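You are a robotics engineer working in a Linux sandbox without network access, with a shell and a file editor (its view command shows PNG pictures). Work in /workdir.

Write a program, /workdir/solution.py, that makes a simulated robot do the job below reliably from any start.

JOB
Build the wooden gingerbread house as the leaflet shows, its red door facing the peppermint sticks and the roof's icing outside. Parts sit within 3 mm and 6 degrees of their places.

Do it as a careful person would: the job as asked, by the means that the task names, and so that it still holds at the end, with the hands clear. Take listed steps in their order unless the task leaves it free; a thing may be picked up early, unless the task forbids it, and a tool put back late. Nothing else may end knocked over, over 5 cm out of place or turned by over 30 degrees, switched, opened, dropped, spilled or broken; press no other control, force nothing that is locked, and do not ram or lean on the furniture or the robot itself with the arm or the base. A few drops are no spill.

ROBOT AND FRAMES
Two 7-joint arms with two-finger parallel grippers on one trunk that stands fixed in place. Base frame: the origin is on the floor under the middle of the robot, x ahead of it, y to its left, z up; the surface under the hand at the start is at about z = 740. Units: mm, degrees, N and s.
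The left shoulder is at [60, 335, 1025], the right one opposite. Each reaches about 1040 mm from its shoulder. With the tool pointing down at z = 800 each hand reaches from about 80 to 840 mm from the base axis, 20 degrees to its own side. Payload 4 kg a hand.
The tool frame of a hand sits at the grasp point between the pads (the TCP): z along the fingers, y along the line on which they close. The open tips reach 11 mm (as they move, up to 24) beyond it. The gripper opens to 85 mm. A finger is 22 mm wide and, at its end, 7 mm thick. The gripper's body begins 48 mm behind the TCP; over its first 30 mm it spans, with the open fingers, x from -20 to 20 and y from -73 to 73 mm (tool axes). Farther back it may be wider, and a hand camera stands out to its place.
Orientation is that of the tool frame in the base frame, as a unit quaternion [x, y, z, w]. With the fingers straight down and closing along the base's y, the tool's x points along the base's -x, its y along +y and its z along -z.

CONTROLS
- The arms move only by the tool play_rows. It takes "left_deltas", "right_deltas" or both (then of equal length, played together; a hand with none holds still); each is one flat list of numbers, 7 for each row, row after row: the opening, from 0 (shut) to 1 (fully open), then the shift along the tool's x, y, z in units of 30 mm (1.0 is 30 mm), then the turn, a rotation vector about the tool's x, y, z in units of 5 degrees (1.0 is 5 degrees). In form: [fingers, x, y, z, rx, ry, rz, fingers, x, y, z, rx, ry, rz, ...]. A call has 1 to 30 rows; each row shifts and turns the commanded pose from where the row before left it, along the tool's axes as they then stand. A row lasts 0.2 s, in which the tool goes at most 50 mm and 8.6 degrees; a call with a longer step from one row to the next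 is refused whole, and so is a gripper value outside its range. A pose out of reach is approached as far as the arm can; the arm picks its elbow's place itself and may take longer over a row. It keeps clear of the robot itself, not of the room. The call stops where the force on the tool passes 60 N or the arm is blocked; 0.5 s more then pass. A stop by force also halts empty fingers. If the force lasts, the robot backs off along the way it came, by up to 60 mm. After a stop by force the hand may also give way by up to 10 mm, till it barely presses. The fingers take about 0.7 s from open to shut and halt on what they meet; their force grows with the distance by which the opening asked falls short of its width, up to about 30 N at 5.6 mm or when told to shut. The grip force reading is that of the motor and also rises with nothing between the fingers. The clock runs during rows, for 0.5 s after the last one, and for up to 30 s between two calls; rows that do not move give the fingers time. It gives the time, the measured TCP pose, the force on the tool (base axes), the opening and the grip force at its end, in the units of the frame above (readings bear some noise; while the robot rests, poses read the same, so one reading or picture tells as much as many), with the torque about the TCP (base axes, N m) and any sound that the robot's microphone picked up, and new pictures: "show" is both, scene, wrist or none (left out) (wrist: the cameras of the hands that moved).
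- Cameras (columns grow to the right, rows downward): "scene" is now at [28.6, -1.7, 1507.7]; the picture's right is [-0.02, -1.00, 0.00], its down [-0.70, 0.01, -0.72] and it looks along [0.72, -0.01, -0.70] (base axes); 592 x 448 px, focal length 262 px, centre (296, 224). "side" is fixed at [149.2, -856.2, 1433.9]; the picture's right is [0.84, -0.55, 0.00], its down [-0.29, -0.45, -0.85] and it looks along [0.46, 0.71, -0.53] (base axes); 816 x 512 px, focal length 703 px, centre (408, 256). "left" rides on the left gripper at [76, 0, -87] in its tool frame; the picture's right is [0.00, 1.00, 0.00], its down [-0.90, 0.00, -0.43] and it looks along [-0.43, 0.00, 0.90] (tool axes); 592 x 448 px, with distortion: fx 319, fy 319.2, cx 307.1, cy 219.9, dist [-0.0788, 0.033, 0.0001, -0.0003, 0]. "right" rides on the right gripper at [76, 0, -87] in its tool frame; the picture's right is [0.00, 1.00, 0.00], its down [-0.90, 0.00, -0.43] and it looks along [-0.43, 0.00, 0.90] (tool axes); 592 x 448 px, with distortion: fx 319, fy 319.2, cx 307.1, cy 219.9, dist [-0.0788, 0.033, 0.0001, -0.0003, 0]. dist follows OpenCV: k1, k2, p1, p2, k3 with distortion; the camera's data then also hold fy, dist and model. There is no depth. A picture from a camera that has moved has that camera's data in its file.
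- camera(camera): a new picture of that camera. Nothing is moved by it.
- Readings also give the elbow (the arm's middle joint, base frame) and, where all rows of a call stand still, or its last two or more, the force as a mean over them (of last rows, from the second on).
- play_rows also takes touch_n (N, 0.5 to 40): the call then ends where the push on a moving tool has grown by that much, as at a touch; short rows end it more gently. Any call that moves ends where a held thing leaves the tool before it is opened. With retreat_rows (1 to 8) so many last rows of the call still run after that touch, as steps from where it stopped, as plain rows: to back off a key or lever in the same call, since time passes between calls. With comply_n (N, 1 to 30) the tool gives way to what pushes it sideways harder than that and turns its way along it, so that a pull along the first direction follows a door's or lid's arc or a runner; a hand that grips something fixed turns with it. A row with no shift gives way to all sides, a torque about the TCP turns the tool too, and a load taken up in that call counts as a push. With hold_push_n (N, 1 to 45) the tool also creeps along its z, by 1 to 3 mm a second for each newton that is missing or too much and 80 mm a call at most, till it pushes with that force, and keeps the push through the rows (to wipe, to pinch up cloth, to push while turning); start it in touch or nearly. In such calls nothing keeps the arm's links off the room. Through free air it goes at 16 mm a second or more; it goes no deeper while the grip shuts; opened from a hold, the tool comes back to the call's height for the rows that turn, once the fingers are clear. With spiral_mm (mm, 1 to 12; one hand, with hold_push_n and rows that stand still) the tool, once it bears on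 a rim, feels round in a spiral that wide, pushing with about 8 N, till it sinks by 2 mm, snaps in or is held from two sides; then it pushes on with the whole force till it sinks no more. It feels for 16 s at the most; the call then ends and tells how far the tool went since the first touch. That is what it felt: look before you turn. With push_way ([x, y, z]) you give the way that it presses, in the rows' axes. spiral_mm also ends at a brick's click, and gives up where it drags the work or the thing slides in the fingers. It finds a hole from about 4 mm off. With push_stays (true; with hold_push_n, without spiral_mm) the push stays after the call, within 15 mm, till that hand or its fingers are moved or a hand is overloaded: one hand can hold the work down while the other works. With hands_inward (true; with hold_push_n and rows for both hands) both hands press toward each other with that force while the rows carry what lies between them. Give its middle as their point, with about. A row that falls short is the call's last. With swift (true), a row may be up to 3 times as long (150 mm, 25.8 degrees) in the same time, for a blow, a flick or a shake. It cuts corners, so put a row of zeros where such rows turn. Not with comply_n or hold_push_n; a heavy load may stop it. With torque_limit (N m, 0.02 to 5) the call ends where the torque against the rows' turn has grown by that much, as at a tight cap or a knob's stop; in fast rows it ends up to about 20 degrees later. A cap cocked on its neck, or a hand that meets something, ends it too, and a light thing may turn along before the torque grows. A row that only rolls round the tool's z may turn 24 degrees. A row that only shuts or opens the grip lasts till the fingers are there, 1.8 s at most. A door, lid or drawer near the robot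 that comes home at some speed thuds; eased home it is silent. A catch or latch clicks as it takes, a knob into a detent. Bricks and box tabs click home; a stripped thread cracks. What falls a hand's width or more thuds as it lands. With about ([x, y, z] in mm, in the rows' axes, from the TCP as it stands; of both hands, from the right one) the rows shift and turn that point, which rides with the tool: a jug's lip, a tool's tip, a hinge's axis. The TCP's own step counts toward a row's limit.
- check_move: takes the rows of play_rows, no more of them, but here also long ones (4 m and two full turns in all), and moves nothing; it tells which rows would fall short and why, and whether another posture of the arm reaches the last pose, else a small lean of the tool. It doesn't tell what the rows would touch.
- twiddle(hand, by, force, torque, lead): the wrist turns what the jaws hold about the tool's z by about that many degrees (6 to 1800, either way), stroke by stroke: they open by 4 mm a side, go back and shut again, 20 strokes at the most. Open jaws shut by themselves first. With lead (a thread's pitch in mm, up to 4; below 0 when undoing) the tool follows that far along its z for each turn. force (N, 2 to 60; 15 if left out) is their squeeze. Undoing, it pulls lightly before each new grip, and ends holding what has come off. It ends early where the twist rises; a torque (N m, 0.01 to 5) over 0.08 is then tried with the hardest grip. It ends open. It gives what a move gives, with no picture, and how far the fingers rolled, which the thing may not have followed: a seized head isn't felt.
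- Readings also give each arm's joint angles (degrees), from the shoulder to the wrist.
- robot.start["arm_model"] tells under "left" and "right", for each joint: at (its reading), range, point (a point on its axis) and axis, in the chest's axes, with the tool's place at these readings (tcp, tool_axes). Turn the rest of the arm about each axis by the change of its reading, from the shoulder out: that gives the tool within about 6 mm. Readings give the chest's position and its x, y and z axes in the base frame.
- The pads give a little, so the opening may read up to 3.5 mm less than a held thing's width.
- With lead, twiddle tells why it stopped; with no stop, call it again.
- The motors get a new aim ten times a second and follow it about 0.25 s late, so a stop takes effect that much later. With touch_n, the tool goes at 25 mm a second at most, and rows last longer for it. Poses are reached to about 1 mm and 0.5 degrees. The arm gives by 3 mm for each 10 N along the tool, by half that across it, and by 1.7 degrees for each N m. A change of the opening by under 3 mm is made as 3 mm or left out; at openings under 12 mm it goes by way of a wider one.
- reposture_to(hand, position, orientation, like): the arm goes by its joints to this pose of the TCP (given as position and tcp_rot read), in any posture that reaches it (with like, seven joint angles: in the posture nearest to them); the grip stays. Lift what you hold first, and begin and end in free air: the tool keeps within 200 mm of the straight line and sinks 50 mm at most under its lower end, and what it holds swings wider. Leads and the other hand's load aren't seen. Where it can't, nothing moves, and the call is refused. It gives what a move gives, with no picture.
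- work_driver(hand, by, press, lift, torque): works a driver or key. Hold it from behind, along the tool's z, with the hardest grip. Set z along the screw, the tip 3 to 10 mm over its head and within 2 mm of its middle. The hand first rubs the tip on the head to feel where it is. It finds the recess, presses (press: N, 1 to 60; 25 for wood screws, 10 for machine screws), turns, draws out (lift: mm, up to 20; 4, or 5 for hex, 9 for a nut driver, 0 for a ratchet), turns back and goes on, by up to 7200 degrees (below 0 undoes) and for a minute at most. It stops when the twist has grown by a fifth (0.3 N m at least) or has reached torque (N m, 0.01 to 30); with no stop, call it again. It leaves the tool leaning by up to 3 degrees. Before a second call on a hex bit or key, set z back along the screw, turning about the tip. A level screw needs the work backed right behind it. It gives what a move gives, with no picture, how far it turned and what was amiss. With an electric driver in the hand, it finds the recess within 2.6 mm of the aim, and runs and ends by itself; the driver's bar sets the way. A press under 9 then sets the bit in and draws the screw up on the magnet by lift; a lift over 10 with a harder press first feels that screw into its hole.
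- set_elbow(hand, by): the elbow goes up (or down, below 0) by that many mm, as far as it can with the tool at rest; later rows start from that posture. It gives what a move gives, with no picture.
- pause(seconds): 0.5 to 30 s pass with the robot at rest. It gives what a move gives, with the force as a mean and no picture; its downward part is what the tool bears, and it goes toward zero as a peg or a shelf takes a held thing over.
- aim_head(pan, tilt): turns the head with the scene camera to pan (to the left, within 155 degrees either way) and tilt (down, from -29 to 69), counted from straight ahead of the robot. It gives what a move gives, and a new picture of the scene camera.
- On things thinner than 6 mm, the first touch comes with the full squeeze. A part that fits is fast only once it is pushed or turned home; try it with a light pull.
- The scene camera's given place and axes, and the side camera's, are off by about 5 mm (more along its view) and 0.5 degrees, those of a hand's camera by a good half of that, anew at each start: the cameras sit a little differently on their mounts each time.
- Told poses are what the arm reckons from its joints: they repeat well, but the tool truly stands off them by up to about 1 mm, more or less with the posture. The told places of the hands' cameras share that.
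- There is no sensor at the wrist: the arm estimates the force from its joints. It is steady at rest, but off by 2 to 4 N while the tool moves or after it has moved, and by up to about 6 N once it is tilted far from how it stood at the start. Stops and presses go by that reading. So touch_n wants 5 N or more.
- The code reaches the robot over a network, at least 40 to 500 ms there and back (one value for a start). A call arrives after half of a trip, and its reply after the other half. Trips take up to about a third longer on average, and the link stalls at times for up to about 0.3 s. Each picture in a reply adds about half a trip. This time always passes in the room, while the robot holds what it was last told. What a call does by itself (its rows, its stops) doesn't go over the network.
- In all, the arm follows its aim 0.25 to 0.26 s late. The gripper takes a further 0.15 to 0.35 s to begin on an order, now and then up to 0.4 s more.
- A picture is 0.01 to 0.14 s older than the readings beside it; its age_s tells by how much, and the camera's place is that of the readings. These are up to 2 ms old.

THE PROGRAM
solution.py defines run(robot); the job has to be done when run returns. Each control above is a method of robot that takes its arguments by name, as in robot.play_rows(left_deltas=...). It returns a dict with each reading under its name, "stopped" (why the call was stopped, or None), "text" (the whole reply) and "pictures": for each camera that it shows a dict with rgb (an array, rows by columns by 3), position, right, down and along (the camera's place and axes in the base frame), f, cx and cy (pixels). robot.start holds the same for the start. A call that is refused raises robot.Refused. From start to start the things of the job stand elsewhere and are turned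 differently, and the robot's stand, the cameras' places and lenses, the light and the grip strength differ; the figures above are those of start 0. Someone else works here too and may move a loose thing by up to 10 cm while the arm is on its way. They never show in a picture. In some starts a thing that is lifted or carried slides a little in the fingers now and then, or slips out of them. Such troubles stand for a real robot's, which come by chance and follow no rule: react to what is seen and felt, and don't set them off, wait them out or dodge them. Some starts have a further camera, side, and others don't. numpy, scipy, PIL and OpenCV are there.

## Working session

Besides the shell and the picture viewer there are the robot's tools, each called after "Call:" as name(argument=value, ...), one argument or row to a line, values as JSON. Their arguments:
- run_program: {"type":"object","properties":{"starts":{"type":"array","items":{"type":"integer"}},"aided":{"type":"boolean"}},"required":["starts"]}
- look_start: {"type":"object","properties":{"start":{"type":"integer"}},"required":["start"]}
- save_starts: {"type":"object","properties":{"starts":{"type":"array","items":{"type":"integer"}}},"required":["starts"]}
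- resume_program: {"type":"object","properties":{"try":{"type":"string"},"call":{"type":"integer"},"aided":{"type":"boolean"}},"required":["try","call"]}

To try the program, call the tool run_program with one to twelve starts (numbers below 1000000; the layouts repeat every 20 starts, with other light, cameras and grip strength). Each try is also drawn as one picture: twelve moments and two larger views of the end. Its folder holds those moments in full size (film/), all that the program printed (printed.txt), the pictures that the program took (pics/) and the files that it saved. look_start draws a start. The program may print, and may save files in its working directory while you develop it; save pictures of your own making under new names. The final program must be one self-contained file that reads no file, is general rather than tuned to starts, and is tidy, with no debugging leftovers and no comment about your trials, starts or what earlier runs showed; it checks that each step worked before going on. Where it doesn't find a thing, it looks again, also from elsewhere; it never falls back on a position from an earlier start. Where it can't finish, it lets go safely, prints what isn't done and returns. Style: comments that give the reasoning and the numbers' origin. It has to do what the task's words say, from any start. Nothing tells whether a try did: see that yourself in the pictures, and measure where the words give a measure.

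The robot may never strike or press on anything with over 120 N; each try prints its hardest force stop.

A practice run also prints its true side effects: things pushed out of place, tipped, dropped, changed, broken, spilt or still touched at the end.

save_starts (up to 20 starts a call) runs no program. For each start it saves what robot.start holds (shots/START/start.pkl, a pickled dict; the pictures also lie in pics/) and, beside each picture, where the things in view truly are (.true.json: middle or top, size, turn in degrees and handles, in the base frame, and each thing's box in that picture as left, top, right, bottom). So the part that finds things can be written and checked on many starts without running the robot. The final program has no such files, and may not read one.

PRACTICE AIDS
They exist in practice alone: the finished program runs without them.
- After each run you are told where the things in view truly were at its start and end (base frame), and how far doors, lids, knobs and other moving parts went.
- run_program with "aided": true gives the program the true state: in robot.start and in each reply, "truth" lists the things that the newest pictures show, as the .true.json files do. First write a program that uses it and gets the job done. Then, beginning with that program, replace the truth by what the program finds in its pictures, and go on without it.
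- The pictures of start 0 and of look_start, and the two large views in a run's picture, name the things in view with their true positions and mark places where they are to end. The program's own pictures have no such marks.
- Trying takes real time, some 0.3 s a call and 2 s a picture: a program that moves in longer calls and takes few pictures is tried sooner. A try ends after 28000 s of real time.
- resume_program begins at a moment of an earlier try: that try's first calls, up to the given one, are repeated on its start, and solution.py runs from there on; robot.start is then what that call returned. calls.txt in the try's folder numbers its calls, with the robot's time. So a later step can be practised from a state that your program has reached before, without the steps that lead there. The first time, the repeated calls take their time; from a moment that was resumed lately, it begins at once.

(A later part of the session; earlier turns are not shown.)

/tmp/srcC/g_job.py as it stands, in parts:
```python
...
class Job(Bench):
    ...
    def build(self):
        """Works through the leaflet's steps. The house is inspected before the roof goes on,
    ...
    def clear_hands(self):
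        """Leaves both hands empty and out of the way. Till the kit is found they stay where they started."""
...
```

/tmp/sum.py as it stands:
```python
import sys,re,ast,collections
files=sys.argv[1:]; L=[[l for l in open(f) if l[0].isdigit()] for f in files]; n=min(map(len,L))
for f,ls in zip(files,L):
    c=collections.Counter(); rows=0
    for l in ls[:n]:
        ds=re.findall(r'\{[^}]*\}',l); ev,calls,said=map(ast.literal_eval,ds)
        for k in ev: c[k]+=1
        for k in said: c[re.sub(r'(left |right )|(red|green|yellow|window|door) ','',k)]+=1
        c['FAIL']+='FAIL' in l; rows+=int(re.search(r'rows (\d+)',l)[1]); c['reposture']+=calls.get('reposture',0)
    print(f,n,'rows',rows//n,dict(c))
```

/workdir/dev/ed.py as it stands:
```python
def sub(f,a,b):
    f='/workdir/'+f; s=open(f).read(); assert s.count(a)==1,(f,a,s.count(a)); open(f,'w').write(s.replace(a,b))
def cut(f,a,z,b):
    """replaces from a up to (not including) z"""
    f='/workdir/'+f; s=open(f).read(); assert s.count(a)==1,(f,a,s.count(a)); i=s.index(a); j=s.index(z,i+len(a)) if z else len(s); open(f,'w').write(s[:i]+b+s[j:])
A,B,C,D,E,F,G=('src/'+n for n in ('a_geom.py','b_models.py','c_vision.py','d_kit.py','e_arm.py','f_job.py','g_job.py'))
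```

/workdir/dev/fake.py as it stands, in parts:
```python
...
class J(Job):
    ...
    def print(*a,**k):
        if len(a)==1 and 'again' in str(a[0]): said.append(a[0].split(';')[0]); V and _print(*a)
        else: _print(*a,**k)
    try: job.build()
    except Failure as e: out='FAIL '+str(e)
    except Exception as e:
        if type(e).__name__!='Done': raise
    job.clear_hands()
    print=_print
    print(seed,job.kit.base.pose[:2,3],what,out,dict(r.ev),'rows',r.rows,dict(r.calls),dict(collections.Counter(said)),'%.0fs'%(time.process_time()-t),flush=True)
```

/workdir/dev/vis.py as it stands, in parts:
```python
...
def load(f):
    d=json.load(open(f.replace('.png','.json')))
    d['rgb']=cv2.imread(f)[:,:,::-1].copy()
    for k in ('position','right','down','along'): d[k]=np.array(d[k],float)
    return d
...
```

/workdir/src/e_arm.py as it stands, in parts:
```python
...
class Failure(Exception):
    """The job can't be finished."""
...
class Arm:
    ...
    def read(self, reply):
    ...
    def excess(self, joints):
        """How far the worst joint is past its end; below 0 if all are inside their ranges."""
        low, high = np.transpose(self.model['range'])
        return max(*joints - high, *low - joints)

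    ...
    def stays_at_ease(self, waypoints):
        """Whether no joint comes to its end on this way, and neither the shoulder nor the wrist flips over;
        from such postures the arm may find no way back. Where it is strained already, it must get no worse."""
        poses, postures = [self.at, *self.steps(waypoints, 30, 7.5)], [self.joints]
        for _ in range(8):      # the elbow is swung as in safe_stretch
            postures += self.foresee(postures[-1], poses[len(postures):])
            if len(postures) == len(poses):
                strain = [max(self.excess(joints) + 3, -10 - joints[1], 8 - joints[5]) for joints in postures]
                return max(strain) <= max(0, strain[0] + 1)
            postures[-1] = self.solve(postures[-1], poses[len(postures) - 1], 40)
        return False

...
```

```bash
cd /workdir; python - <<'E'
s=open('/workdir/dev/fake.py').read()
s=s.replace("    try: job.build()\n","    import signal\n    def _to(*a): raise Failure('TIMEOUT')\n    signal.signal(signal.SIGALRM,_to); signal.alarm(int(os.environ.get('TO',120)))\n    try: job.build()\n").replace("    job.clear_hands()\n","    signal.alarm(0); job.clear_hands()\n")
open('/workdir/dev/fake.py','w').write(s)
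E
(nohup python dev/fake.py /tmp/srcC 0 300 > /tmp/f_C.txt 2>&1 &); V=1 TO=100 python -u dev/fake.py /tmp/srcC 94 95 | cut -c1-200 | head -70
```

```text
   close_views ['right', 'green gumdrop'] [-34.  21. -60.  99.  19.  72.  60.] [-50.  20. -60.  99.  18.  71.  76.]
        not at ease right close_views now [-50.  20. -60.  99.  18.  71.  76.] exc 8 j2 -19.0 j6 6.0 gap 625 goal [ 198. -163.  827.] 0
        not at ease right close_views now [  6.  23. -49. 140.  37.  29.  93.] exc -5 j2 -44.0 j6 29.0 gap 547 goal [ 225. -136.  827.] 90
        not at ease right close_views now [  6.  23. -49. 140.  37.  29.  93.] exc -5 j2 -35.0 j6 29.0 gap 547 goal [ 225. -161.  832.] 90
        not at ease right close_views now [  6.  23. -49. 140.  37.  29.  93.] exc -5 j2 -46.0 j6 29.0 gap 547 goal [ 225. -100.  862.] 90
        not at ease right close_views now [  6.  23. -49. 140.  37.  29.  93.] exc -5 j2 -34.0 j6 29.0 gap 547 goal [ 225. -140.  877.] 90
        not at ease right close_views now [  6.  23. -49. 140.  37.  29.  93.] exc -5 j2 -47.0 j6 29.0 gap 547 goal [225. -57. 904.] 90
        not at ease right close_views now [  6.  23. -49. 140.  37.  29.  93.] exc -5 j2 -33.0 j6 29.0 gap 547 goal [ 225. -114.  932.] 90
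        not at ease right close_views now [  6.  23. -49. 140.  37.  29.  93.] exc -5 j2 -49.0 j6 29.0 gap 547 goal [225. -14. 947.] 90
        not at ease right close_views now [  6.  23. -49. 140.  37.  29.  93.] exc -5 j2 -31.0 j6 29.0 gap 547 goal [225. -88. 986.] 90
        not at ease right close_views now [  6.  23. -49. 140.  37.  29.  93.] exc -5 j2 -65.0 j6 29.0 gap 530 goal [ 226. -163.  832.] 180
        not at ease right close_views now [  6.  23. -49. 140.  37.  29.  93.] exc -5 j2 -59.0 j6 29.0 gap 547 goal [ 288. -163.  862.] 180
        not at ease right close_views now [  6.  23. -49. 140.  37.  29.  93.] exc -5 j2 -59.0 j6 29.0 gap 547 goal [ 248. -163.  877.] 180
     ! short right close_views [-40.   8. -91. 125.  10.  56. 124.]
the right hand fell short of its aim; trying again
   inspect [] [-34.  21. -60.  99.  19.  72.  60.] [-40.   8. -91. 125.  10.  56. 124.]
   close_views ['right', 'green gumdrop'] [-34.  21. -60.  99.  19.  72.  60.] [ 18.  47. -23.  61.   5.  91. -37.]
        not at ease right close_views now [ 31.  35. -41. 123.  36.  55.  -8.] exc 9 j2 -22.0 j6 4.0 gap 490 goal [ 198. -163.  827.] 0
   fetch ['green gumdrop'] [-34.  21. -60.  99.  19.  72.  60.] [  7.  23. -48. 140.  36.  29.  94.]
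        not at ease right fetch now [  7.  23. -48. 140.  36.  29.  94.] exc -5 j2 -57.0 j6 29.0 gap 549 goal [ 226. -176.  787.] 106
        not at ease right fetch now [  7.  23. -48. 140.  36.  29.  94.] exc 7 j2 -50.0 j6 29.0 gap 549 goal [ 224. -176.  787.] 71
        not at ease right fetch now [  7.  23. -48. 140.  36.  29.  94.] exc 7 j2 -51.0 j6 29.0 gap 549 goal [ 223. -174.  787.] 71
        not at ease right fetch now [  7.  23. -48. 140.  36.  29.  94.] exc 14 j2 -27.0 j6 -22.0 gap 399 goal [ 226. -179.  784.] 70
        not at ease right fetch now [  7.  23. -48. 140.  36.  29.  94.] exc 26 j2 -114.0 j6 29.0 gap 288 goal [ 226. -176.  787.] 286
        not at ease right fetch now [  7.  23. -48. 140.  36.  29.  94.] exc 7 j2 -36.0 j6 29.0 gap 549 goal [ 225. -167.  789.] 89
        not at ease right fetch now [  7.  23. -48. 140.  36.  29.  94.] exc 10 j2 -107.0 j6 29.0 gap 463 goal [ 223. -174.  787.] 251
        not at ease right fetch now [  7.  23. -48. 140.  36.  29.  94.] exc -1 j2 -52.0 j6 29.0 gap 549 goal [ 225. -176.  787.] 89
        not at ease right fetch now [  7.  23. -48. 140.  36.  29.  94.] exc 8 j2 -36.0 j6 29.0 gap 526 goal [ 225. -179.  784.] 89
        not at ease right fetch now [  7.  23. -48. 140.  36.  29.  94.] exc 4 j2 -42.0 j6 29.0 gap 528 goal [ 224. -181.  784.] 108
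        not at ease right fetch now [  7.  23. -48. 140.  36.  29.  94.] exc 9 j2 -36.0 j6 29.0 gap 521 goal [ 225. -181.  784.] 89
        not at ease right fetch now [  7.  23. -48. 140.  36.  29.  94.] exc -1 j2 -52.0 j6 29.0 gap 549 goal [ 225. -174.  788.] 89
        not at ease right fetch now [  7.  23. -48. 140.  36.  29.  94.] exc 17 j2 -102.0 j6 29.0 gap 296 goal [ 225. -179.  784.] 288
        not at ease right fetch now [  7.  23. -48. 140.  36.  29.  94.] exc 10 j2 -107.0 j6 29.0 gap 465 goal [ 224. -176.  787.] 251
        not at ease right fetch now [  7.  23. -48. 140.  36.  29.  94.] exc 14 j2 -27.0 j6 -21.0 gap 405 goal [ 227. -181.  784.] 70
        not at ease right fetch now [  7.  23. -48. 140.  36.  29.  94.] exc 10 j2 -97.0 j6 29.0 gap 384 goal [ 225. -167.  789.] 269
        not at ease right fetch now [  7.  23. -48. 140.  36.  29.  94.] exc 16 j2 -110.0 j6 29.0 gap 397 goal [ 225. -176.  787.] 269
        not at ease right fetch now [  7.  23. -48. 140.  36.  29.  94.] exc 17 j2 -110.0 j6 29.0 gap 397 goal [ 225. -174.  788.] 269
        not at ease right fetch now [  7.  23. -48. 140.  36.  29.  94.] exc 9 j2 -96.0 j6 29.0 gap 383 goal [ 225. -173.  788.] 269
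        not at ease right fetch now [  7.  23. -48. 140.  36.  29.  94.] exc 3 j2 -42.0 j6 29.0 gap 548 goal [ 227. -173.  788.] 108
        not at ease right fetch now [  7.  23. -48. 140.  36.  29.  94.] exc 13 j2 -87.0 j6 29.0 gap 379 goal [ 226. -179.  784.] 250
        not at ease right fetch now [  7.  23. -48. 140.  36.  29.  94.] exc 13 j2 -87.0 j6 29.0 gap 375 goal [ 227. -181.  784.] 250
        not at ease right fetch now [  7.  23. -48. 140.  36.  29.  94.] exc -5 j2 -57.0 j6 29.0 gap 549 goal [ 227. -174.  787.] 106
        not at ease right fetch now [  7.  23. -48. 140.  36.  29.  94.] exc 8 j2 -36.0 j6 29.0 gap 544 goal [ 225. -173.  788.] 89
        not at ease right fetch now [  7.  23. -48. 140.  36.  29.  94.] exc 8 j2 -96.0 j6 29.0 gap 376 goal [ 225. -179.  784.] 269
        not at ease right fetch now [  7.  23. -48. 140.  36.  29.  94.] exc 4 j2 -42.0 j6 29.0 gap 533 goal [ 225. -179.  784.] 108
        not at ease right fetch now [  7.  23. -48. 140.  36.  29.  94.] exc 18 j2 -102.0 j6 29.0 gap 297 goal [ 227. -173.  788.] 288
        not at ease right fetch now [  7.  23. -48. 140.  36.  29.  94.] exc 26 j2 -114.0 j6 29.0 gap 288 goal [ 227. -174.  787.] 286
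        not at ease right fetch now [  7.  23. -48. 140.  36.  29.  94.] exc 8 j2 -95.0 j6 29.0 gap 372 goal [ 225. -181.  784.] 269
        not at ease right fetch now [  7.  23. -48. 140.  36.  29.  94.] exc 16 j2 -102.0 j6 29.0 gap 296 goal [ 224. -181.  784.] 288
   drag ['right', 'green gumdrop'] [-34.  21. -60.  99.  19.  72.  60.] [  7.  23. -48. 140.  36.  29.  94.]
        not at ease right fetch/drag now [  7.  23. -48. 140.  36.  29.  94.] exc -5 j2 -59.0 j6 29.0 gap 549 goal [ 215. -136.  784.] 90
        not at ease right fetch/drag now [  7.  23. -48. 140.  36.  29.  94.] exc 42 j2 -168.0 j6 29.0 gap 382 goal [ 187. -147.  772.] 90
        not at ease right fetch/drag now [  7.  23. -48. 140.  36.  29.  94.] exc 14 j2 -23.0 j6 -27.0 gap 324 goal [ 211. -144.  788.] 90
        not at ease right fetch/drag now [  7.  23. -48. 140.  36.  29.  94.] exc 26 j2 -63.0 j6 29.0 gap 403 goal [ 203. -140.  785.] 90
        not at ease right fetch/drag now [  7.  23. -48. 140.  36.  29.  94.] exc -5 j2 -63.0 j6 29.0 gap 418 goal [ 228. -143.  787.] 90
        not at ease right fetch/drag now [  7.  23. -48. 140.  36.  29.  94.] exc -5 j2 -111.0 j6 29.0 gap 549 goal [ 204. -125.  775.] 90
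        not at ease right fetch/drag now [  7.  23. -48. 140.  36.  29.  94.] exc -5 j2 -75.0 j6 29.0 gap 549 goal [ 203. -129.  776.] 0
        not at ease right fetch/drag now [  7.  23. -48. 140.  36.  29.  94.] exc 12 j2 -138.0 j6 29.0 gap 549 goal [ 203. -129.  776.] 180
        not at ease right fetch/drag now [  7.  23. -48. 140.  36.  29.  94.] exc 34 j2 -104.0 j6 29.0 gap 406 goal [ 196. -141.  779.] 90
        not at ease right fetch/drag now [  7.  23. -48. 140.  36.  29.  94.] exc 98 j2 -37.0 j6 3.0 gap -9 goal [ 201. -149.  783.] 90
        not at ease right fetch/drag now [  7.  23. -48. 140.  36.  29.  94.] exc -5 j2 -75.0 j6 29.0 gap 511 goal [ 206. -123.  774.] 0
        not at ease right fetch/drag now [  7.  23. -48. 140.  36.  29.  94.] exc 41 j2 -167.0 j6 29.0 gap 390 goal [ 193. -143.  774.] 90
        not at ease right fetch/drag now [  7.  23. -48. 140.  36.  29.  94.] exc 13 j2 -23.0 j6 -27.0 gap 324 goal [ 211. -144.  788.] 90
        not at ease right fetch/drag now [  7.  23. -48. 140.  36.  29.  94.] exc -5 j2 -47.0 j6 29.0 gap 534 goal [ 219. -141.  789.] 90
        not at ease right fetch/drag now [  7.  23. -48. 140.  36.  29.  94.] exc 26 j2 -63.0 j6 29.0 gap 404 goal [ 204. -140.  785.] 90
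        not at ease right fetch/drag now [  7.  23. -48. 140.  36.  29.  94.] exc -5 j2 -63.0 j6 29.0 gap 418 goal [ 229. -143.  787.] 90
        not at ease right fetch/drag now [  7.  23. -48. 140.  36.  29.  94.] exc -5 j2 -111.0 j6 29.0 gap 549 goal [ 204. -125.  775.] 90
        not at ease right fetch/drag now [  7.  23. -48. 140.  36.  29.  94.] exc -5 j2 -75.0 j6 29.0 gap 549 goal [ 204. -129.  776.] 0
        not at ease right fetch/drag now [  7.  23. -48. 140.  36.  29.  94.] exc 12 j2 -138.0 j6 29.0 gap 549 goal [ 204. -129.  776.] 180
        not at ease right fetch/drag now [  7.  23. -48. 140.  36.  29.  94.] exc 41 j2 -97.0 j6 29.0 gap 364 goal [ 197. -141.  779.] 90Traceback (most recent call last):
  File "/workdir/dev/fake.py", line 178, in <module>
    try: job.build()
         ~~~~~~~~~^^
  File "/tmp/srcC/g_job.py", line 496, in build
    self.advance(part)
    ~~~~~~~~~~~~^^^^^^
  File "/workdir/dev/fake.py", line 169, in adv
    _adv(part)
    ~~~~^^^^^^
  File "/tmp/srcC/g_job.py", line 459, in advance
    self.fetch(part)
    ~~~~~~~~~~^^^^^^
  File "/workdir/dev/fake.py", line 108, in g
    try: return f(s,*a,**k)
                ~^^^^^^^^^^
  File "/tmp/srcC/g_job.py", line 106, in fetch
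    return self.drag(arm, part)
           ~~~~~~~~~^^^^^^^^^^^
  File "/workdir/dev/fake.py", line 108, in g
    try: return f(s,*a,**k)
                ~^^^^^^^^^^
  File "/tmp/srcC/g_job.py", line 179, in drag
    if any(self.poke(arm, part, points[k], normals[k], way) for k in (*pushing[:12:2], *drawing[:120:15])):
       ~~~^^^^^^^^^^^^^^^^^^^^^^^^^^^^^^^^^^^^^^^^^^^^^^^^^^^^^^^^^^^^^^^^^^^^^^^^^^^^^^^^^^^^^^^^^^^^^^^^
  File "/tmp/srcC/g_job.py", line 179, in <genexpr>
    if any(self.poke(arm, part, points[k], normals[k], way) for k in (*pushing[:12:2], *drawing[:120:15])):
           ~~~~~~~~~^^^^^^^^^^^^^^^^^^^^^^^^^^^^^^^^^^^^^^^
  File "/tmp/srcC/g_job.py", line 130, in poke
    and self.try_travel(arm, start @ shift(z=-50), then=[start])):
        ~~~~~~~~~~~~~~~^^^^^^^^^^^^^^^^^^^^^^^^^^^^^^^^^^^^^^^^^
  File "/tmp/srcC/f_job.py", line 112, in try_travel
    and arm.can_follow(waypoints, then, at_ease)):
        ~~~~~~~~~~~~~~^^^^^^^^^^^^^^^^^^^^^^^^^^
  File "/tmp/srcC/e_arm.py", line 79, in can_follow
    if at_ease and not self.stays_at_ease([*waypoints, *then]):
                       ~~~~~~~~~~~~~~~~~~^^^^^^^^^^^^^^^^^^^^^
  File "/workdir/dev/fake.py", line 124, in sae
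    P=np.array(list(itertools.accumulate(s.steps(w,30,7.5),s.solve,initial=s.joints))); print('        not at ease',s.name,'/'.join(s.robot.ctx),'now',s.joints,'exc',round(max(map(s.excess,P))),'j2',P[:,1].min().round(),'j6',P[:,5].min().round(),'gap',round(min(map(s.elbow_gap,P))),'goal',w[-1][:3,3],round(s.outward_yaw(w[-1])))
                                                                                        ~~~~~^^^^^^^^^^^^^^^^^^^^^^^^^^^^^^^^^^^^^^^^^^^^^^^^^^^^^^^^^^^^^^^^^^^^^^^^^^^^^^^^^^^^^^^^^^^^^^^^^^^^^^^^^^^^^^^^^^^^^^^^^^^^^^^^^^^^^^^^^^^^^^^^^^^^^^^^^^^^^^^^^^^^^^^^^^^^^^^^^^^^^^^^^^^^^^^^^^^^^^^^^^^^^^^^^^^^^^^^^^^^^^^^^^^^^^^^^^^^^
  File "/workdir/dev/fake.py", line 174, in print
    else: _print(*a,**k)
          ~~~~~~^^^^^^^^
BrokenPipeError: [Errno 32] Broken pipe
```

```bash
cd /workdir; cat dev/t60.py dev/t61.py; ls -la /tmp/light.pkl /tmp/pred.pkl
```

```text
exec(open('/workdir/dev/lib.py').read())
import collections
L=pickle.load(open('/tmp/light.pkl','rb'))
def predict(arm, poses):
    joints=arm.joints; points,axes,tool=arm.linkage(joints); Q=[]
    for goal in poses:
        for _ in range(2):
            miss = pose_step(inverse(tool) @ goal).reshape(2, 3) @ tool[:3, :3].T
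            rates = np.c_[np.radians(np.cross(axes, tool[:3, 3] - points)), axes].T
            joints = joints + np.clip(np.linalg.pinv(rates) @ miss.ravel(), -20, 20)
            points, axes, tool = arm.linkage(joints)
        Q.append(joints)
    return np.array(Q)
rows=[]
for run,base,R in L:
    class Rb: start=R[0][2]
    arms={n:Arm(Rb,n) for n in ('left','right')}; last=R[0][2]
    for i,(n,kw,r,ph) in enumerate(R):
        if n=='play_rows' and isinstance(r,dict) and not r['stopped']:
            name='left' if 'left_deltas' in kw else 'right'; arm=arms[name]; arm.read(last)
            d=np.reshape(kw[name+'_deltas'],(-1,7))
            if len(d)>=5 and 'touch_n' not in kw:
                T=arm.at; poses=[]
                for row in d: T=T@step_pose(np.r_[row[1:4]*30,row[4:]*5]); poses.append(T)
                Q=predict(arm,poses); q=np.array(r[name+'_joint angles'])
                rows.append(dict(run=run,i=i,ph=ph,name=name,q0=arm.joints,Q=Q,q=q))
        if isinstance(r,dict) and 'left_position' in r: last=r
pickle.dump(rows,open('/tmp/pred.pkl','wb')); print(len(rows))
import pickle,numpy as np,collections
np.set_printoptions(suppress=True, precision=0, linewidth=200)
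rows=pickle.load(open('/tmp/pred.pkl','rb'))
hi=np.array([175,126,175,145,175,117,175]); lo=-hi; lo[3]=2
by=collections.defaultdict(list)
for r in rows:
    Q=r['Q']; r['err']=abs(Q[-1]-r['q']).max(); r['m']=np.minimum(hi-Q,Q-lo).min(0); r['j2']=Q[:,1].min(); r['j6']=Q[:,5].min()
    by[r['ph']].append(r)
for ph,v in by.items():
    p=lambda k,qs: np.percentile([r[k] for r in v],qs)
    M=np.array([r['m'] for r in v])
    print('%-12s n %4d err'%(ph,len(v)),p('err',[50,90,99,100]),'j2',p('j2',[0,1,5,50]),'j6',p('j6',[0,1,5,50]),'margins p1',np.percentile(M,1,axis=0),'min',M.min(0))
for lim in ((-200,0),(0,10),(10,20),(20,30),(30,200)):
    v=[r['err'] for r in rows if lim[0]<=r['j6']<lim[1] and r['m'].min()>3 and r['j2']>10]; print('j6',lim,len(v),v and np.percentile(v,[50,90,99,100]))
for lim in ((-200,0),(0,5),(5,10),(10,15),(15,200)):
    v=[r['err'] for r in rows if lim[0]<=r['j2']<lim[1] and r['m'].min()>3 and r['j6']>20]; print('j2',lim,len(v),v and np.percentile(v,[50,90,99,100]))
for lim in ((-200,0),(0,5),(5,10),(10,20),(20,200)):
    v=[r['err'] for r in rows if lim[0]<=r['m'].min()<lim[1] and r['j2']>10 and r['j6']>20]; print('margin',lim,len(v),v and np.percentile(v,[50,90,99,100]))
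print()
def bad(q): return np.minimum(hi-q,q-lo).min()<3, q[5]<8, q[1]<-5
C=collections.Counter(); N=collections.Counter(); ex=collections.defaultdict(list)
for r in rows:
    if any(bad(r['q0'])): continue
    N[r['ph']]+=1
    B=np.array([bad(q) for q in r['Q']]).any(0)
    for k,nm in enumerate(('limit','wrist','shoulder')):
        if B[k]:
            if nm=='limit': nm+=str(r['m'].argmin()+1)
            C[r['ph'],nm]+=1; ex[r['ph'],nm].append(r)
for (ph,nm),c in sorted(C.items()):
    print(ph,nm,c,'of',N[ph])
    for r in ex[ph,nm][:3]: print('       ',r['run'],r['i'],r['name'],r['q0'],'->',r['q'],'j2 %.0f j6 %.0f m %.0f'%(r['j2'],r['j6'],r['m'].min()))
print('j2 errors')
for lim in ((-200,-40),(-40,-20),(-20,-10),(-10,-5),(-5,0),(0,5)):
    v=[r['err'] for r in rows if lim[0]<=r['j2']<lim[1] and r['m'].min()>3 and r['j6']>8]; print('j2',lim,len(v),v and np.percentile(v,[50,90,99,100]))
-rw-r--r-- 1 agent agent 34682712 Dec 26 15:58 /tmp/light.pkl
-rw-r--r-- 1 agent agent  6187789 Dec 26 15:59 /tmp/pred.pkl
```

```bash
cd /workdir; python - <<'E'
import pickle,numpy as np
np.set_printoptions(suppress=True, precision=0, linewidth=200)
rows=pickle.load(open('/tmp/pred.pkl','rb'))
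v=[r for r in rows if r['Q'][:,1].min()<-10 or r['q'][1]<-10]
print(len(v))
for r in v[:45]: print(r['run'],r['i'],r['ph'],r['name'],r['q0'],'pred',r['Q'][-1],'min j2 %.0f'%r['Q'][:,1].min(),'real',r['q'])
E
```

```text
348
019_start33 76 find left [-10.  27. -34. 105.  18.  54.  58.] pred [-26. -10. -50. 139.   1.  30. 154.] min j2 -10 real [-26. -10. -50. 138.   2.  30. 153.]
019_start33 80 find left [-26. -10. -51. 138.   2.  30. 153.] pred [ 21.  41. -38.  80.  35.  86.  27.] min j2 -10 real [-107.  -53. -108.   79.  -30.   84.   84.]
019_start33 84 find left [-107.  -53. -108.   80.  -30.   84.   84.] pred [-128.  -51.  -93.   85.  -51.   91.   32.] min j2 -53 real [-129.  -51.  -94.   84.  -50.   91.   32.]
019_start33 88 find left [-129.  -51.  -94.   84.  -50.   91.   32.] pred [-140.  -61. -104.   79.  -47.  100.   34.] min j2 -61 real [-140.  -60. -103.   79.  -47.  100.   34.]
019_start33 92 find left [-140.  -60. -103.   80.  -48.  100.   34.] pred [-115.  -48. -111.   98.  -27.   65.   98.] min j2 -58 real [-115.  -48. -111.   98.  -26.   65.   99.]
019_start33 96 find left [-115.  -48. -111.   98.  -27.   65.   99.] pred [-134.  -16. -139.  129.  -22.   20.  191.] min j2 -45 real [-148.  -13. -156.  130.   -6.   18.  175.]
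019_start33 100 inspect left [-148.  -13. -156.  130.   -6.   18.  175.] pred [-100.  -17. -157.  112.   15.   42.  111.] min j2 -17 real [ -93.  -18. -149.  112.   12.   42.  114.]
019_start33 104 inspect left [ -94.  -18. -149.  112.   12.   42.  115.] pred [-111.  -35. -138.   82.  -23.   73.   65.] min j2 -35 real [-111.  -35. -138.   81.  -24.   73.   65.]
019_start33 108 inspect left [-111.  -35. -138.   81.  -24.   73.   65.] pred [-132.  -56. -128.   53.  -44.  106.  -10.] min j2 -56 real [-132.  -55. -128.   53.  -44.  105.  -10.]
019_start33 112 fetch left [-132.  -55. -128.   53.  -44.  105.  -10.] pred [-141.  -27. -137.  103.  -22.   58.  103.] min j2 -55 real [-142.  -27. -137.  103.  -21.   59.  103.]
019_start33 121 fetch left [-143.  -30. -139.  105.  -24.   55.  106.] pred [-142.  -15. -132.   99.  -12.   71.  104.] min j2 -29 real [-143.  -15. -132.   99.  -12.   71.  104.]
019_start33 127 set_down left [-143.  -15. -132.   99.  -12.   71.  104.] pred [-144.  -30. -138.  101.  -23.   58.  105.] min j2 -30 real [-144.  -30. -139.  101.  -23.   58.  105.]
019_start33 132 set_down left [-143.  -28. -138.   98.  -21.   62.  103.] pred [-140.   -5. -150.  127.    2.   29.  167.] min j2 -28 real [-138.   -6. -148.  127.    2.   29.  168.]
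019_start33 136 set_down left [-138.   -6. -148.  127.    2.   29.  168.] pred [-126.  -39. -132.   94.  -10.   63.   83.] min j2 -39 real [-127.  -38. -134.   94.   -8.   62.   82.]
019_start33 140 set_down left [-127.  -38. -134.   94.   -8.   62.   82.] pred [-151.  -53. -124.   62.  -36.  103.   19.] min j2 -53 real [-152.  -53. -124.   62.  -36.  103.   19.]
019_start33 144 fetch left [-152.  -53. -124.   62.  -36.  103.   19.] pred [-143.  -28. -138.   99.  -21.   61.  102.] min j2 -53 real [-144.  -28. -139.   98.  -20.   61.  101.]
019_start33 153 fetch left [-146.  -30. -140.  101.  -22.   58.  104.] pred [-144.  -15. -134.  100.  -11.   70.  103.] min j2 -30 real [-142.  -15. -132.   99.  -12.   71.  103.]
019_start33 159 set_down left [-142.  -15. -132.   99.  -12.   71.  103.] pred [-144.  -30. -139.  101.  -23.   58.  104.] min j2 -30 real [-145.  -30. -140.  101.  -22.   57.  103.]
019_start33 164 set_down left [-143.  -28. -138.   98.  -20.   63.  102.] pred [-140.   -4. -150.  126.    3.   30.  166.] min j2 -27 real [-138.   -4. -149.  126.    3.   30.  166.]
019_start33 168 set_down left [-138.   -4. -149.  126.    3.   30.  166.] pred [-127.  -38. -133.   93.   -8.   63.   82.] min j2 -38 real [-128.  -37. -134.   93.   -7.   64.   81.]
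019_start33 172 set_down left [-128.  -37. -134.   93.   -7.   64.   81.] pred [-152.  -53. -124.   61.  -35.  104.   19.] min j2 -53 real [-152.  -53. -125.   61.  -35.  103.   19.]
019_start33 176 fetch left [-152.  -52. -125.   61.  -35.  103.   19.] pred [ -71.  -63. -112.  125.   -1.   24.   21.] min j2 -63 real [ -90.  -45. -145.  126.   54.   38.  -36.]
019_start33 183 fetch left [ -93.  -52. -140.  128.   63.   28.  -43.] pred [ -90.  -45. -145.  126.   55.   38.  -37.] min j2 -51 real [ -90.  -46. -144.  126.   55.   38.  -36.]
019_start33 185 fetch left [ -90.  -46. -144.  126.   55.   38.  -36.] pred [-172.  -11. -170.  100.   -2.   69.   93.] min j2 -43 real [-153.  -13. -146.  100.   -8.   70.   99.]
019_start33 191 set_down left [-153.  -13. -146.  100.   -8.   70.   99.] pred [-147.  -27. -151.   98.  -15.   59.   92.] min j2 -27 real [-142.  -29. -142.   98.  -21.   60.   97.]
019_start33 196 set_down left [-141.  -27. -140.   95.  -19.   64.   96.] pred [-141.   -4. -152.  126.    4.   31.  165.] min j2 -27 real [-137.   -4. -148.  126.    3.   31.  167.]
019_start33 200 set_down left [-137.   -4. -148.  126.    3.   31.  167.] pred [-126.  -38. -131.   93.   -9.   64.   83.] min j2 -38 real [-126.  -38. -132.   93.   -9.   64.   82.]
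019_start33 204 set_down left [-126.  -38. -132.   94.   -9.   64.   82.] pred [-151.  -53. -122.   61.  -36.  104.   19.] min j2 -53 real [-151.  -53. -123.   61.  -36.  104.   19.]
019_start33 208 fetch left [-151.  -53. -123.   61.  -36.  104.   19.] pred [-138.  -29. -137.   97.  -22.   62.   98.] min j2 -53 real [-138.  -29. -136.   97.  -22.   62.   98.]
019_start33 217 fetch left [-139.  -32. -138.   99.  -24.   59.  100.] pred [-142.  -15. -131.   99.  -12.   71.  104.] min j2 -32 real [-141.  -16. -131.  100.  -12.   71.  104.]
019_start33 223 set_down left [-141.  -16. -131.  100.  -12.   71.  104.] pred [-143.  -31. -137.  101.  -24.   58.  105.] min j2 -31 real [-144.  -30. -138.  101.  -24.   58.  105.]
019_start33 228 set_down left [-142.  -29. -135.   99.  -23.   62.  104.] pred [-141.  -16. -130.   99.  -13.   71.  105.] min j2 -28 real [-141.  -16. -130.   99.  -12.   71.  104.]
019_start34 1143 poke left [-42.  16. -48.  99.  13.  70.  82.] pred [ -46.  -42. -103.  133.    2.   16.  109.] min j2 -42 real [ -46.  -42. -104.  133.    6.   16.  104.]
019_start34 1144 poke left [ -46.  -42. -104.  133.    6.   16.  104.] pred [ -59.  -44. -112.  134.    6.    5.  106.] min j2 -44 real [ -62.  -41. -117.  134.   47.    8.   65.]
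019_start34 1146 poke left [ -71.  -37. -126.  133.   78.   12.   38.] pred [ -67.  -25. -136.  133.   63.   29.   49.] min j2 -36 real [ -66.  -25. -135.  133.   63.   29.   50.]
019_start34 1150 inspect left [ -66.  -25. -135.  133.   63.   29.   50.] pred [ -93.  -13. -145.  119.   13.   38.  117.] min j2 -20 real [ -95.  -13. -147.  119.   14.   39.  116.]
019_start34 1154 inspect left [ -95.  -13. -147.  119.   14.   39.  116.] pred [-111.  -30. -136.   79.  -21.   79.   65.] min j2 -30 real [-110.  -30. -134.   79.  -22.   79.   66.]
019_start34 1158 inspect left [-110.  -30. -134.   79.  -22.   79.   66.] pred [-140.  -56. -127.   43.  -44.  114.   -7.] min j2 -56 real [-140.  -56. -126.   43.  -45.  114.   -7.]
019_start34 1162 verify left [-141.  -56. -128.   43.  -44.  114.   -7.] pred [-118.  -45. -118.   78.  -39.   79.   -1.] min j2 -56 real [-118.  -46. -117.   79.  -40.   80.    0.]
019_start34 1166 verify left [-118.  -46. -117.   79.  -40.   80.   -0.] pred [-121.  -37. -137.   70.  -25.   82.   72.] min j2 -44 real [-121.  -37. -136.   70.  -25.   81.   72.]
019_start34 1170 verify left [-121.  -37. -136.   70.  -25.   81.   72.] pred [-101.  -14. -145.  111.    9.   44.  128.] min j2 -37 real [-103.  -14. -147.  111.   10.   44.  128.]
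019_start34 1178 inspect left [ -95.  -13. -147.  119.   14.   39.  116.] pred [-111.  -30. -136.   79.  -21.   79.   65.] min j2 -30 real [-111.  -30. -136.   79.  -20.   79.   65.]
019_start34 1182 inspect left [-111.  -30. -136.   79.  -20.   79.   65.] pred [-141.  -56. -128.   43.  -43.  113.   -8.] min j2 -56 real [-141.  -56. -128.   43.  -44.  114.   -8.]
019_start34 1186 verify left [-141.  -56. -128.   43.  -44.  114.   -7.] pred [-105.  -25. -134.   98.  -19.   66.   67.] min j2 -56 real [-106.  -25. -134.   98.  -19.   66.   66.]
019_start34 1190 verify left [-106.  -25. -134.   98.  -19.   66.   66.] pred [ -92.  -14. -145.  130.   18.   28.  110.] min j2 -24 real [ -92.  -14. -145.  130.   18.   28.  111.]
```

```bash
cd /workdir; python - <<'E'
exec(open('/workdir/dev/ed.py').read())
sub(E,'''on this way, and neither the shoulder nor the wrist flips over;
        from such postures the arm may find no way back. Where it is strained already, it must get no worse."""''','''on this way and the wrist doesn't flip over; from such
        postures the arm may find no way back. Where it is strained already, it must get no worse."""''')
sub(E,'max(self.excess(joints) + 3, -10 - joints[1], 8 - joints[5])','max(self.excess(joints) + 3, 8 - joints[5])')
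E
rm -rf /tmp/srcD; cp -r src /tmp/srcD; V=1 TO=100 python -u dev/fake.py /tmp/srcD 94 95 2>&1 | cut -c1-200 | head -30;  (nohup python dev/fake.py /tmp/srcD 0 300 > /tmp/f_D.txt 2>&1 &)
```

```text
   close_views ['right', 'green gumdrop'] [-34.  21. -60.  99.  19.  72.  60.] [-50.  20. -60.  99.  18.  71.  76.]
        not at ease right close_views now [-50.  20. -60.  99.  18.  71.  76.] exc 8 j2 -19.0 j6 6.0 gap 625 goal [ 198. -163.  827.] 0
     ! short right close_views [-42.   8. -92. 125.   9.  56. 125.]
the right hand fell short of its aim; trying again
   inspect [] [-34.  21. -60.  99.  19.  72.  60.] [-42.   8. -92. 125.   9.  56. 125.]
   close_views ['right', 'green gumdrop'] [-34.  21. -60.  99.  19.  72.  60.] [ 18.  47. -23.  61.   5.  91. -37.]
        not at ease right close_views now [ 31.  35. -41. 123.  36.  55.  -8.] exc 9 j2 -22.0 j6 4.0 gap 490 goal [ 198. -163.  827.] 0
   fetch ['green gumdrop'] [-34.  21. -60.  99.  19.  72.  60.] [  7.  23. -48. 140.  36.  29.  94.]
     ! shoulder right fetch [ -99.  -37. -107.  134.  -46.   56.   99.]
   hand_over ['right'] [-34.  21. -60.  99.  19.  72.  60.] [ -99.  -37. -107.  134.  -46.   56.   99.]
        not at ease left hand_over now [-34.  21. -60.  99.  19.  72.  60.] exc -10 j2 20.0 j6 -8.0 gap -33 goal [350. -25. 971.] 17
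        not at ease left hand_over now [-34.  21. -60.  99.  19.  72.  60.] exc -37 j2 21.0 j6 20.0 gap -33 goal [500. -25. 971.] 17
        not at ease left hand_over now [-34.  21. -60.  99.  19.  72.  60.] exc -11 j2 20.0 j6 -6.0 gap -33 goal [350. -25. 991.] 17
        not at ease left hand_over now [-34.  21. -60.  99.  19.  72.  60.] exc -38 j2 21.0 j6 21.0 gap -33 goal [500. -25. 991.] 17
        not at ease left hand_over now [-34.  21. -60.  99.  19.  72.  60.] exc -14 j2 21.0 j6 -19.0 gap 28 goal [ 350. -155.  991.] 17
        not at ease left hand_over now [-34.  21. -60.  99.  19.  72.  60.] exc -12 j2 20.0 j6 -4.0 gap -33 goal [ 350.  -25. 1011.] 17
        not at ease left hand_over now [-34.  21. -60.  99.  19.  72.  60.] exc -28 j2 21.0 j6 12.0 gap -34 goal [ 440.  -25. 1011.] 17
        not at ease left hand_over now [-34.  21. -60.  99.  19.  72.  60.] exc -39 j2 21.0 j6 22.0 gap -33 goal [ 500.  -25. 1011.] 17
        not at ease left hand_over now [-34.  21. -60.  99.  19.  72.  60.] exc -3 j2 20.0 j6 -22.0 gap -28 goal [348. -25. 971.] 2
        not at ease left hand_over now [-34.  21. -60.  99.  19.  72.  60.] exc -28 j2 21.0 j6 9.0 gap -34 goal [498. -25. 971.] 2
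        not at ease left hand_over now [-34.  21. -60.  99.  19.  72.  60.] exc -7 j2 20.0 j6 -36.0 gap 30 goal [ 348. -155.  971.] 2
        not at ease left hand_over now [-34.  21. -60.  99.  19.  72.  60.] exc -4 j2 20.0 j6 -20.0 gap -29 goal [348. -25. 991.] 2
        not at ease left hand_over now [-34.  21. -60.  99.  19.  72.  60.] exc -29 j2 21.0 j6 10.0 gap -34 goal [498. -25. 991.] 2
        not at ease left hand_over now [-34.  21. -60.  99.  19.  72.  60.] exc -7 j2 20.0 j6 -34.0 gap 30 goal [ 348. -155.  991.] 2
        not at ease left hand_over now [-34.  21. -60.  99.  19.  72.  60.] exc -33 j2 21.0 j6 -2.0 gap 27 goal [ 498. -155.  991.] 2
        not at ease left hand_over now [-34.  21. -60.  99.  19.  72.  60.] exc -6 j2 20.0 j6 11.0 gap -35 goal [348. 105. 991.] 2
        not at ease left hand_over now [-34.  21. -60.  99.  19.  72.  60.] exc 10 j2 13.0 j6 -83.0 gap 112 goal [ 340. -157.  951.] 42
        not at ease left hand_over now [-34.  21. -60.  99.  19.  72.  60.] exc 9 j2 13.0 j6 -76.0 gap 112 goal [ 340. -157.  971.] 42
        not at ease left hand_over now [-34.  21. -60.  99.  19.  72.  60.] exc 20 j2 13.0 j6 -67.0 gap -52 goal [340. -27. 991.] 42
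        not at ease left hand_over now [-34.  21. -60.  99.  19.  72.  60.] exc 7 j2 13.0 j6 -69.0 gap 112 goal [ 340. -157.  991.] 42
```

```bash
sleep 578; wc -l /tmp/f_C.txt /tmp/f_D.txt
```

```text
  63 /tmp/f_C.txt
  51 /tmp/f_D.txt
 114 total
```

```bash
sleep 578; wc -l /tmp/f_C.txt /tmp/f_D.txt
```

```text
  101 /tmp/f_C.txt
  107 /tmp/f_D.txt
  208 total
```

```bash
sleep 578; wc -l /tmp/f_C.txt /tmp/f_D.txt
```

```text
  144 /tmp/f_C.txt
  160 /tmp/f_D.txt
  304 total
```

```bash
sleep 570; python /tmp/sum.py /tmp/f_old.txt /tmp/f_C.txt /tmp/f_D.txt; python /tmp/sum.py /tmp/f_C.txt /tmp/f_D.txt; for v in C D; do echo $v; grep -v " ok {} \| ok {'shoulder': .} " /tmp/f_$v.txt | cut -c1-420; grep 'cannot\|nowhere\|finger\|wall.:' /tmp/f_$v.txt | cut -c1-300; done
```

```text
/tmp/f_old.txt 131 rows 369 {'FAIL': 4, 'reposture': 120, 'the tree had to be moved clear': 4, 'the gumdrop had to be moved clear': 10, 'limit': 28, 'shoulder': 11, 'short': 5, 'the hand fell short of its aim': 5, 'flip': 22, 'the elbow would meet the wall': 5, 'the hand cannot get out of the way': 1, 'the roof panel had to be moved clear': 1, 'the stick had to be moved clear': 3, 'no finger gets at the roof panel': 1}
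/tmp/f_C.txt 131 rows 328 {'FAIL': 4, 'reposture': 21, 'the tree had to be moved clear': 5, 'the gumdrop had to be moved clear': 11, 'the roof panel had to be moved clear': 1, 'the stick had to be moved clear': 3, 'limit': 2, 'short': 2, 'shoulder': 1, 'the hand fell short of its aim': 2, 'the hand finds nowhere to look from': 1}
/tmp/f_D.txt 131 rows 336 {'FAIL': 2, 'reposture': 25, 'the tree had to be moved clear': 5, 'the gumdrop had to be moved clear': 11, 'shoulder': 7, 'the roof panel had to be moved clear': 1, 'the stick had to be moved clear': 3, 'limit': 2, 'short': 2, 'the hand fell short of its aim': 2, 'the hand finds nowhere to look from': 1}
/tmp/f_C.txt 203 rows 322 {'FAIL': 6, 'reposture': 27, 'the tree had to be moved clear': 5, 'the gumdrop had to be moved clear': 14, 'the roof panel had to be moved clear': 1, 'the stick had to be moved clear': 3, 'limit': 3, 'short': 2, 'shoulder': 1, 'the hand fell short of its aim': 2, 'the hand finds nowhere to look from': 1, 'flip': 1}
/tmp/f_D.txt 203 rows 327 {'FAIL': 4, 'reposture': 31, 'the tree had to be moved clear': 5, 'the gumdrop had to be moved clear': 14, 'shoulder': 7, 'the roof panel had to be moved clear': 1, 'the stick had to be moved clear': 3, 'limit': 3, 'short': 2, 'the hand fell short of its aim': 2, 'the hand finds nowhere to look from': 1, 'flip': 1}
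C
65 [ 399. -100.] right stick FAIL TIMEOUT {} rows 198 {'check': 10, 'play': 15, 'reposture': 1} {'the right stick had to be moved clear': 1} 119s
69 [399.   0.] left tree FAIL TIMEOUT {} rows 19 {'check': 1, 'play': 4, 'elbow': 1, 'reposture': 1} {} 119s
72 [499. 100.] right stick ok {'limit': 2} rows 372 {'check': 17, 'play': 43} {} 9s
94 [399. -50.] green gumdrop FAIL TIMEOUT {'short': 1, 'shoulder': 1} rows 160 {'check': 9, 'play': 10, 'reposture': 2} {'the right hand fell short of its aim': 1} 119s
107 [399.  50.] yellow gumdrop FAIL TIMEOUT {} rows 80 {'check': 4, 'play': 4} {} 120s
118 [449. 100.] right stick ok {'short': 2, 'limit': 2} rows 610 {'check': 28, 'play': 59, 'reposture': 2, 'elbow': 2} {'the right stick had to be moved clear': 2, 'the right hand fell short of its aim': 1, 'the right hand finds nowhere to look from': 1} 114s
177 [499.   0.] left roof panel ok {'limit': 1} rows 290 {'check': 15, 'play': 35, 'elbow': 3} {} 5s
181 [499.  50.] yellow gumdrop FAIL TIMEOUT {} rows 548 {'check': 25, 'play': 34} {'the yellow gumdrop had to be moved clear': 3} 116s
195 [ 399. -100.] right wall ok {'flip': 1} rows 321 {'check': 24, 'play': 34, 'reposture': 4} {} 8s
197 [499. 100.] red gumdrop FAIL TIMEOUT {} rows 816 {'check': 35, 'play': 48} {'the red gumdrop had to be moved clear': 4} 119s
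118 [449. 100.] right stick ok {'short': 2, 'limit': 2} rows 610 {'check': 28, 'play': 59, 'reposture': 2, 'elbow': 2} {'the right stick had to be moved clear': 2, 'the right hand fell short of its aim': 1, 'the right hand finds nowhere to look from': 1} 114s
D
65 [ 399. -100.] right stick FAIL TIMEOUT {'shoulder': 2} rows 234 {'check': 11, 'play': 16, 'reposture': 2} {'the right stick had to be moved clear': 1} 119s
72 [499. 100.] right stick ok {'limit': 2} rows 372 {'check': 17, 'play': 43} {} 9s
94 [399. -50.] green gumdrop ok {'short': 1, 'shoulder': 1} rows 399 {'check': 54, 'play': 39, 'reposture': 2, 'elbow': 1} {'the right hand fell short of its aim': 1} 21s
107 [399.  50.] yellow gumdrop FAIL TIMEOUT {} rows 80 {'check': 4, 'play': 4} {} 119s
118 [449. 100.] right stick ok {'limit': 2, 'short': 2} rows 610 {'check': 28, 'play': 59, 'reposture': 2, 'elbow': 2} {'the right stick had to be moved clear': 2, 'the right hand fell short of its aim': 1, 'the right hand finds nowhere to look from': 1} 116s
177 [499.   0.] left roof panel ok {'limit': 1} rows 290 {'check': 15, 'play': 35, 'elbow': 3} {} 5s
181 [499.  50.] yellow gumdrop FAIL TIMEOUT {} rows 548 {'check': 25, 'play': 34} {'the yellow gumdrop had to be moved clear': 3} 113s
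195 [ 399. -100.] right wall ok {'flip': 1} rows 321 {'check': 24, 'play': 34, 'reposture': 4} {} 9s
197 [499. 100.] red gumdrop FAIL TIMEOUT {} rows 816 {'check': 35, 'play': 48} {'the red gumdrop had to be moved clear': 4} 118s
118 [449. 100.] right stick ok {'limit': 2, 'short': 2} rows 610 {'check': 28, 'play': 59, 'reposture': 2, 'elbow': 2} {'the right stick had to be moved clear': 2, 'the right hand fell short of its aim': 1, 'the right hand finds nowhere to look from': 1} 116s
```

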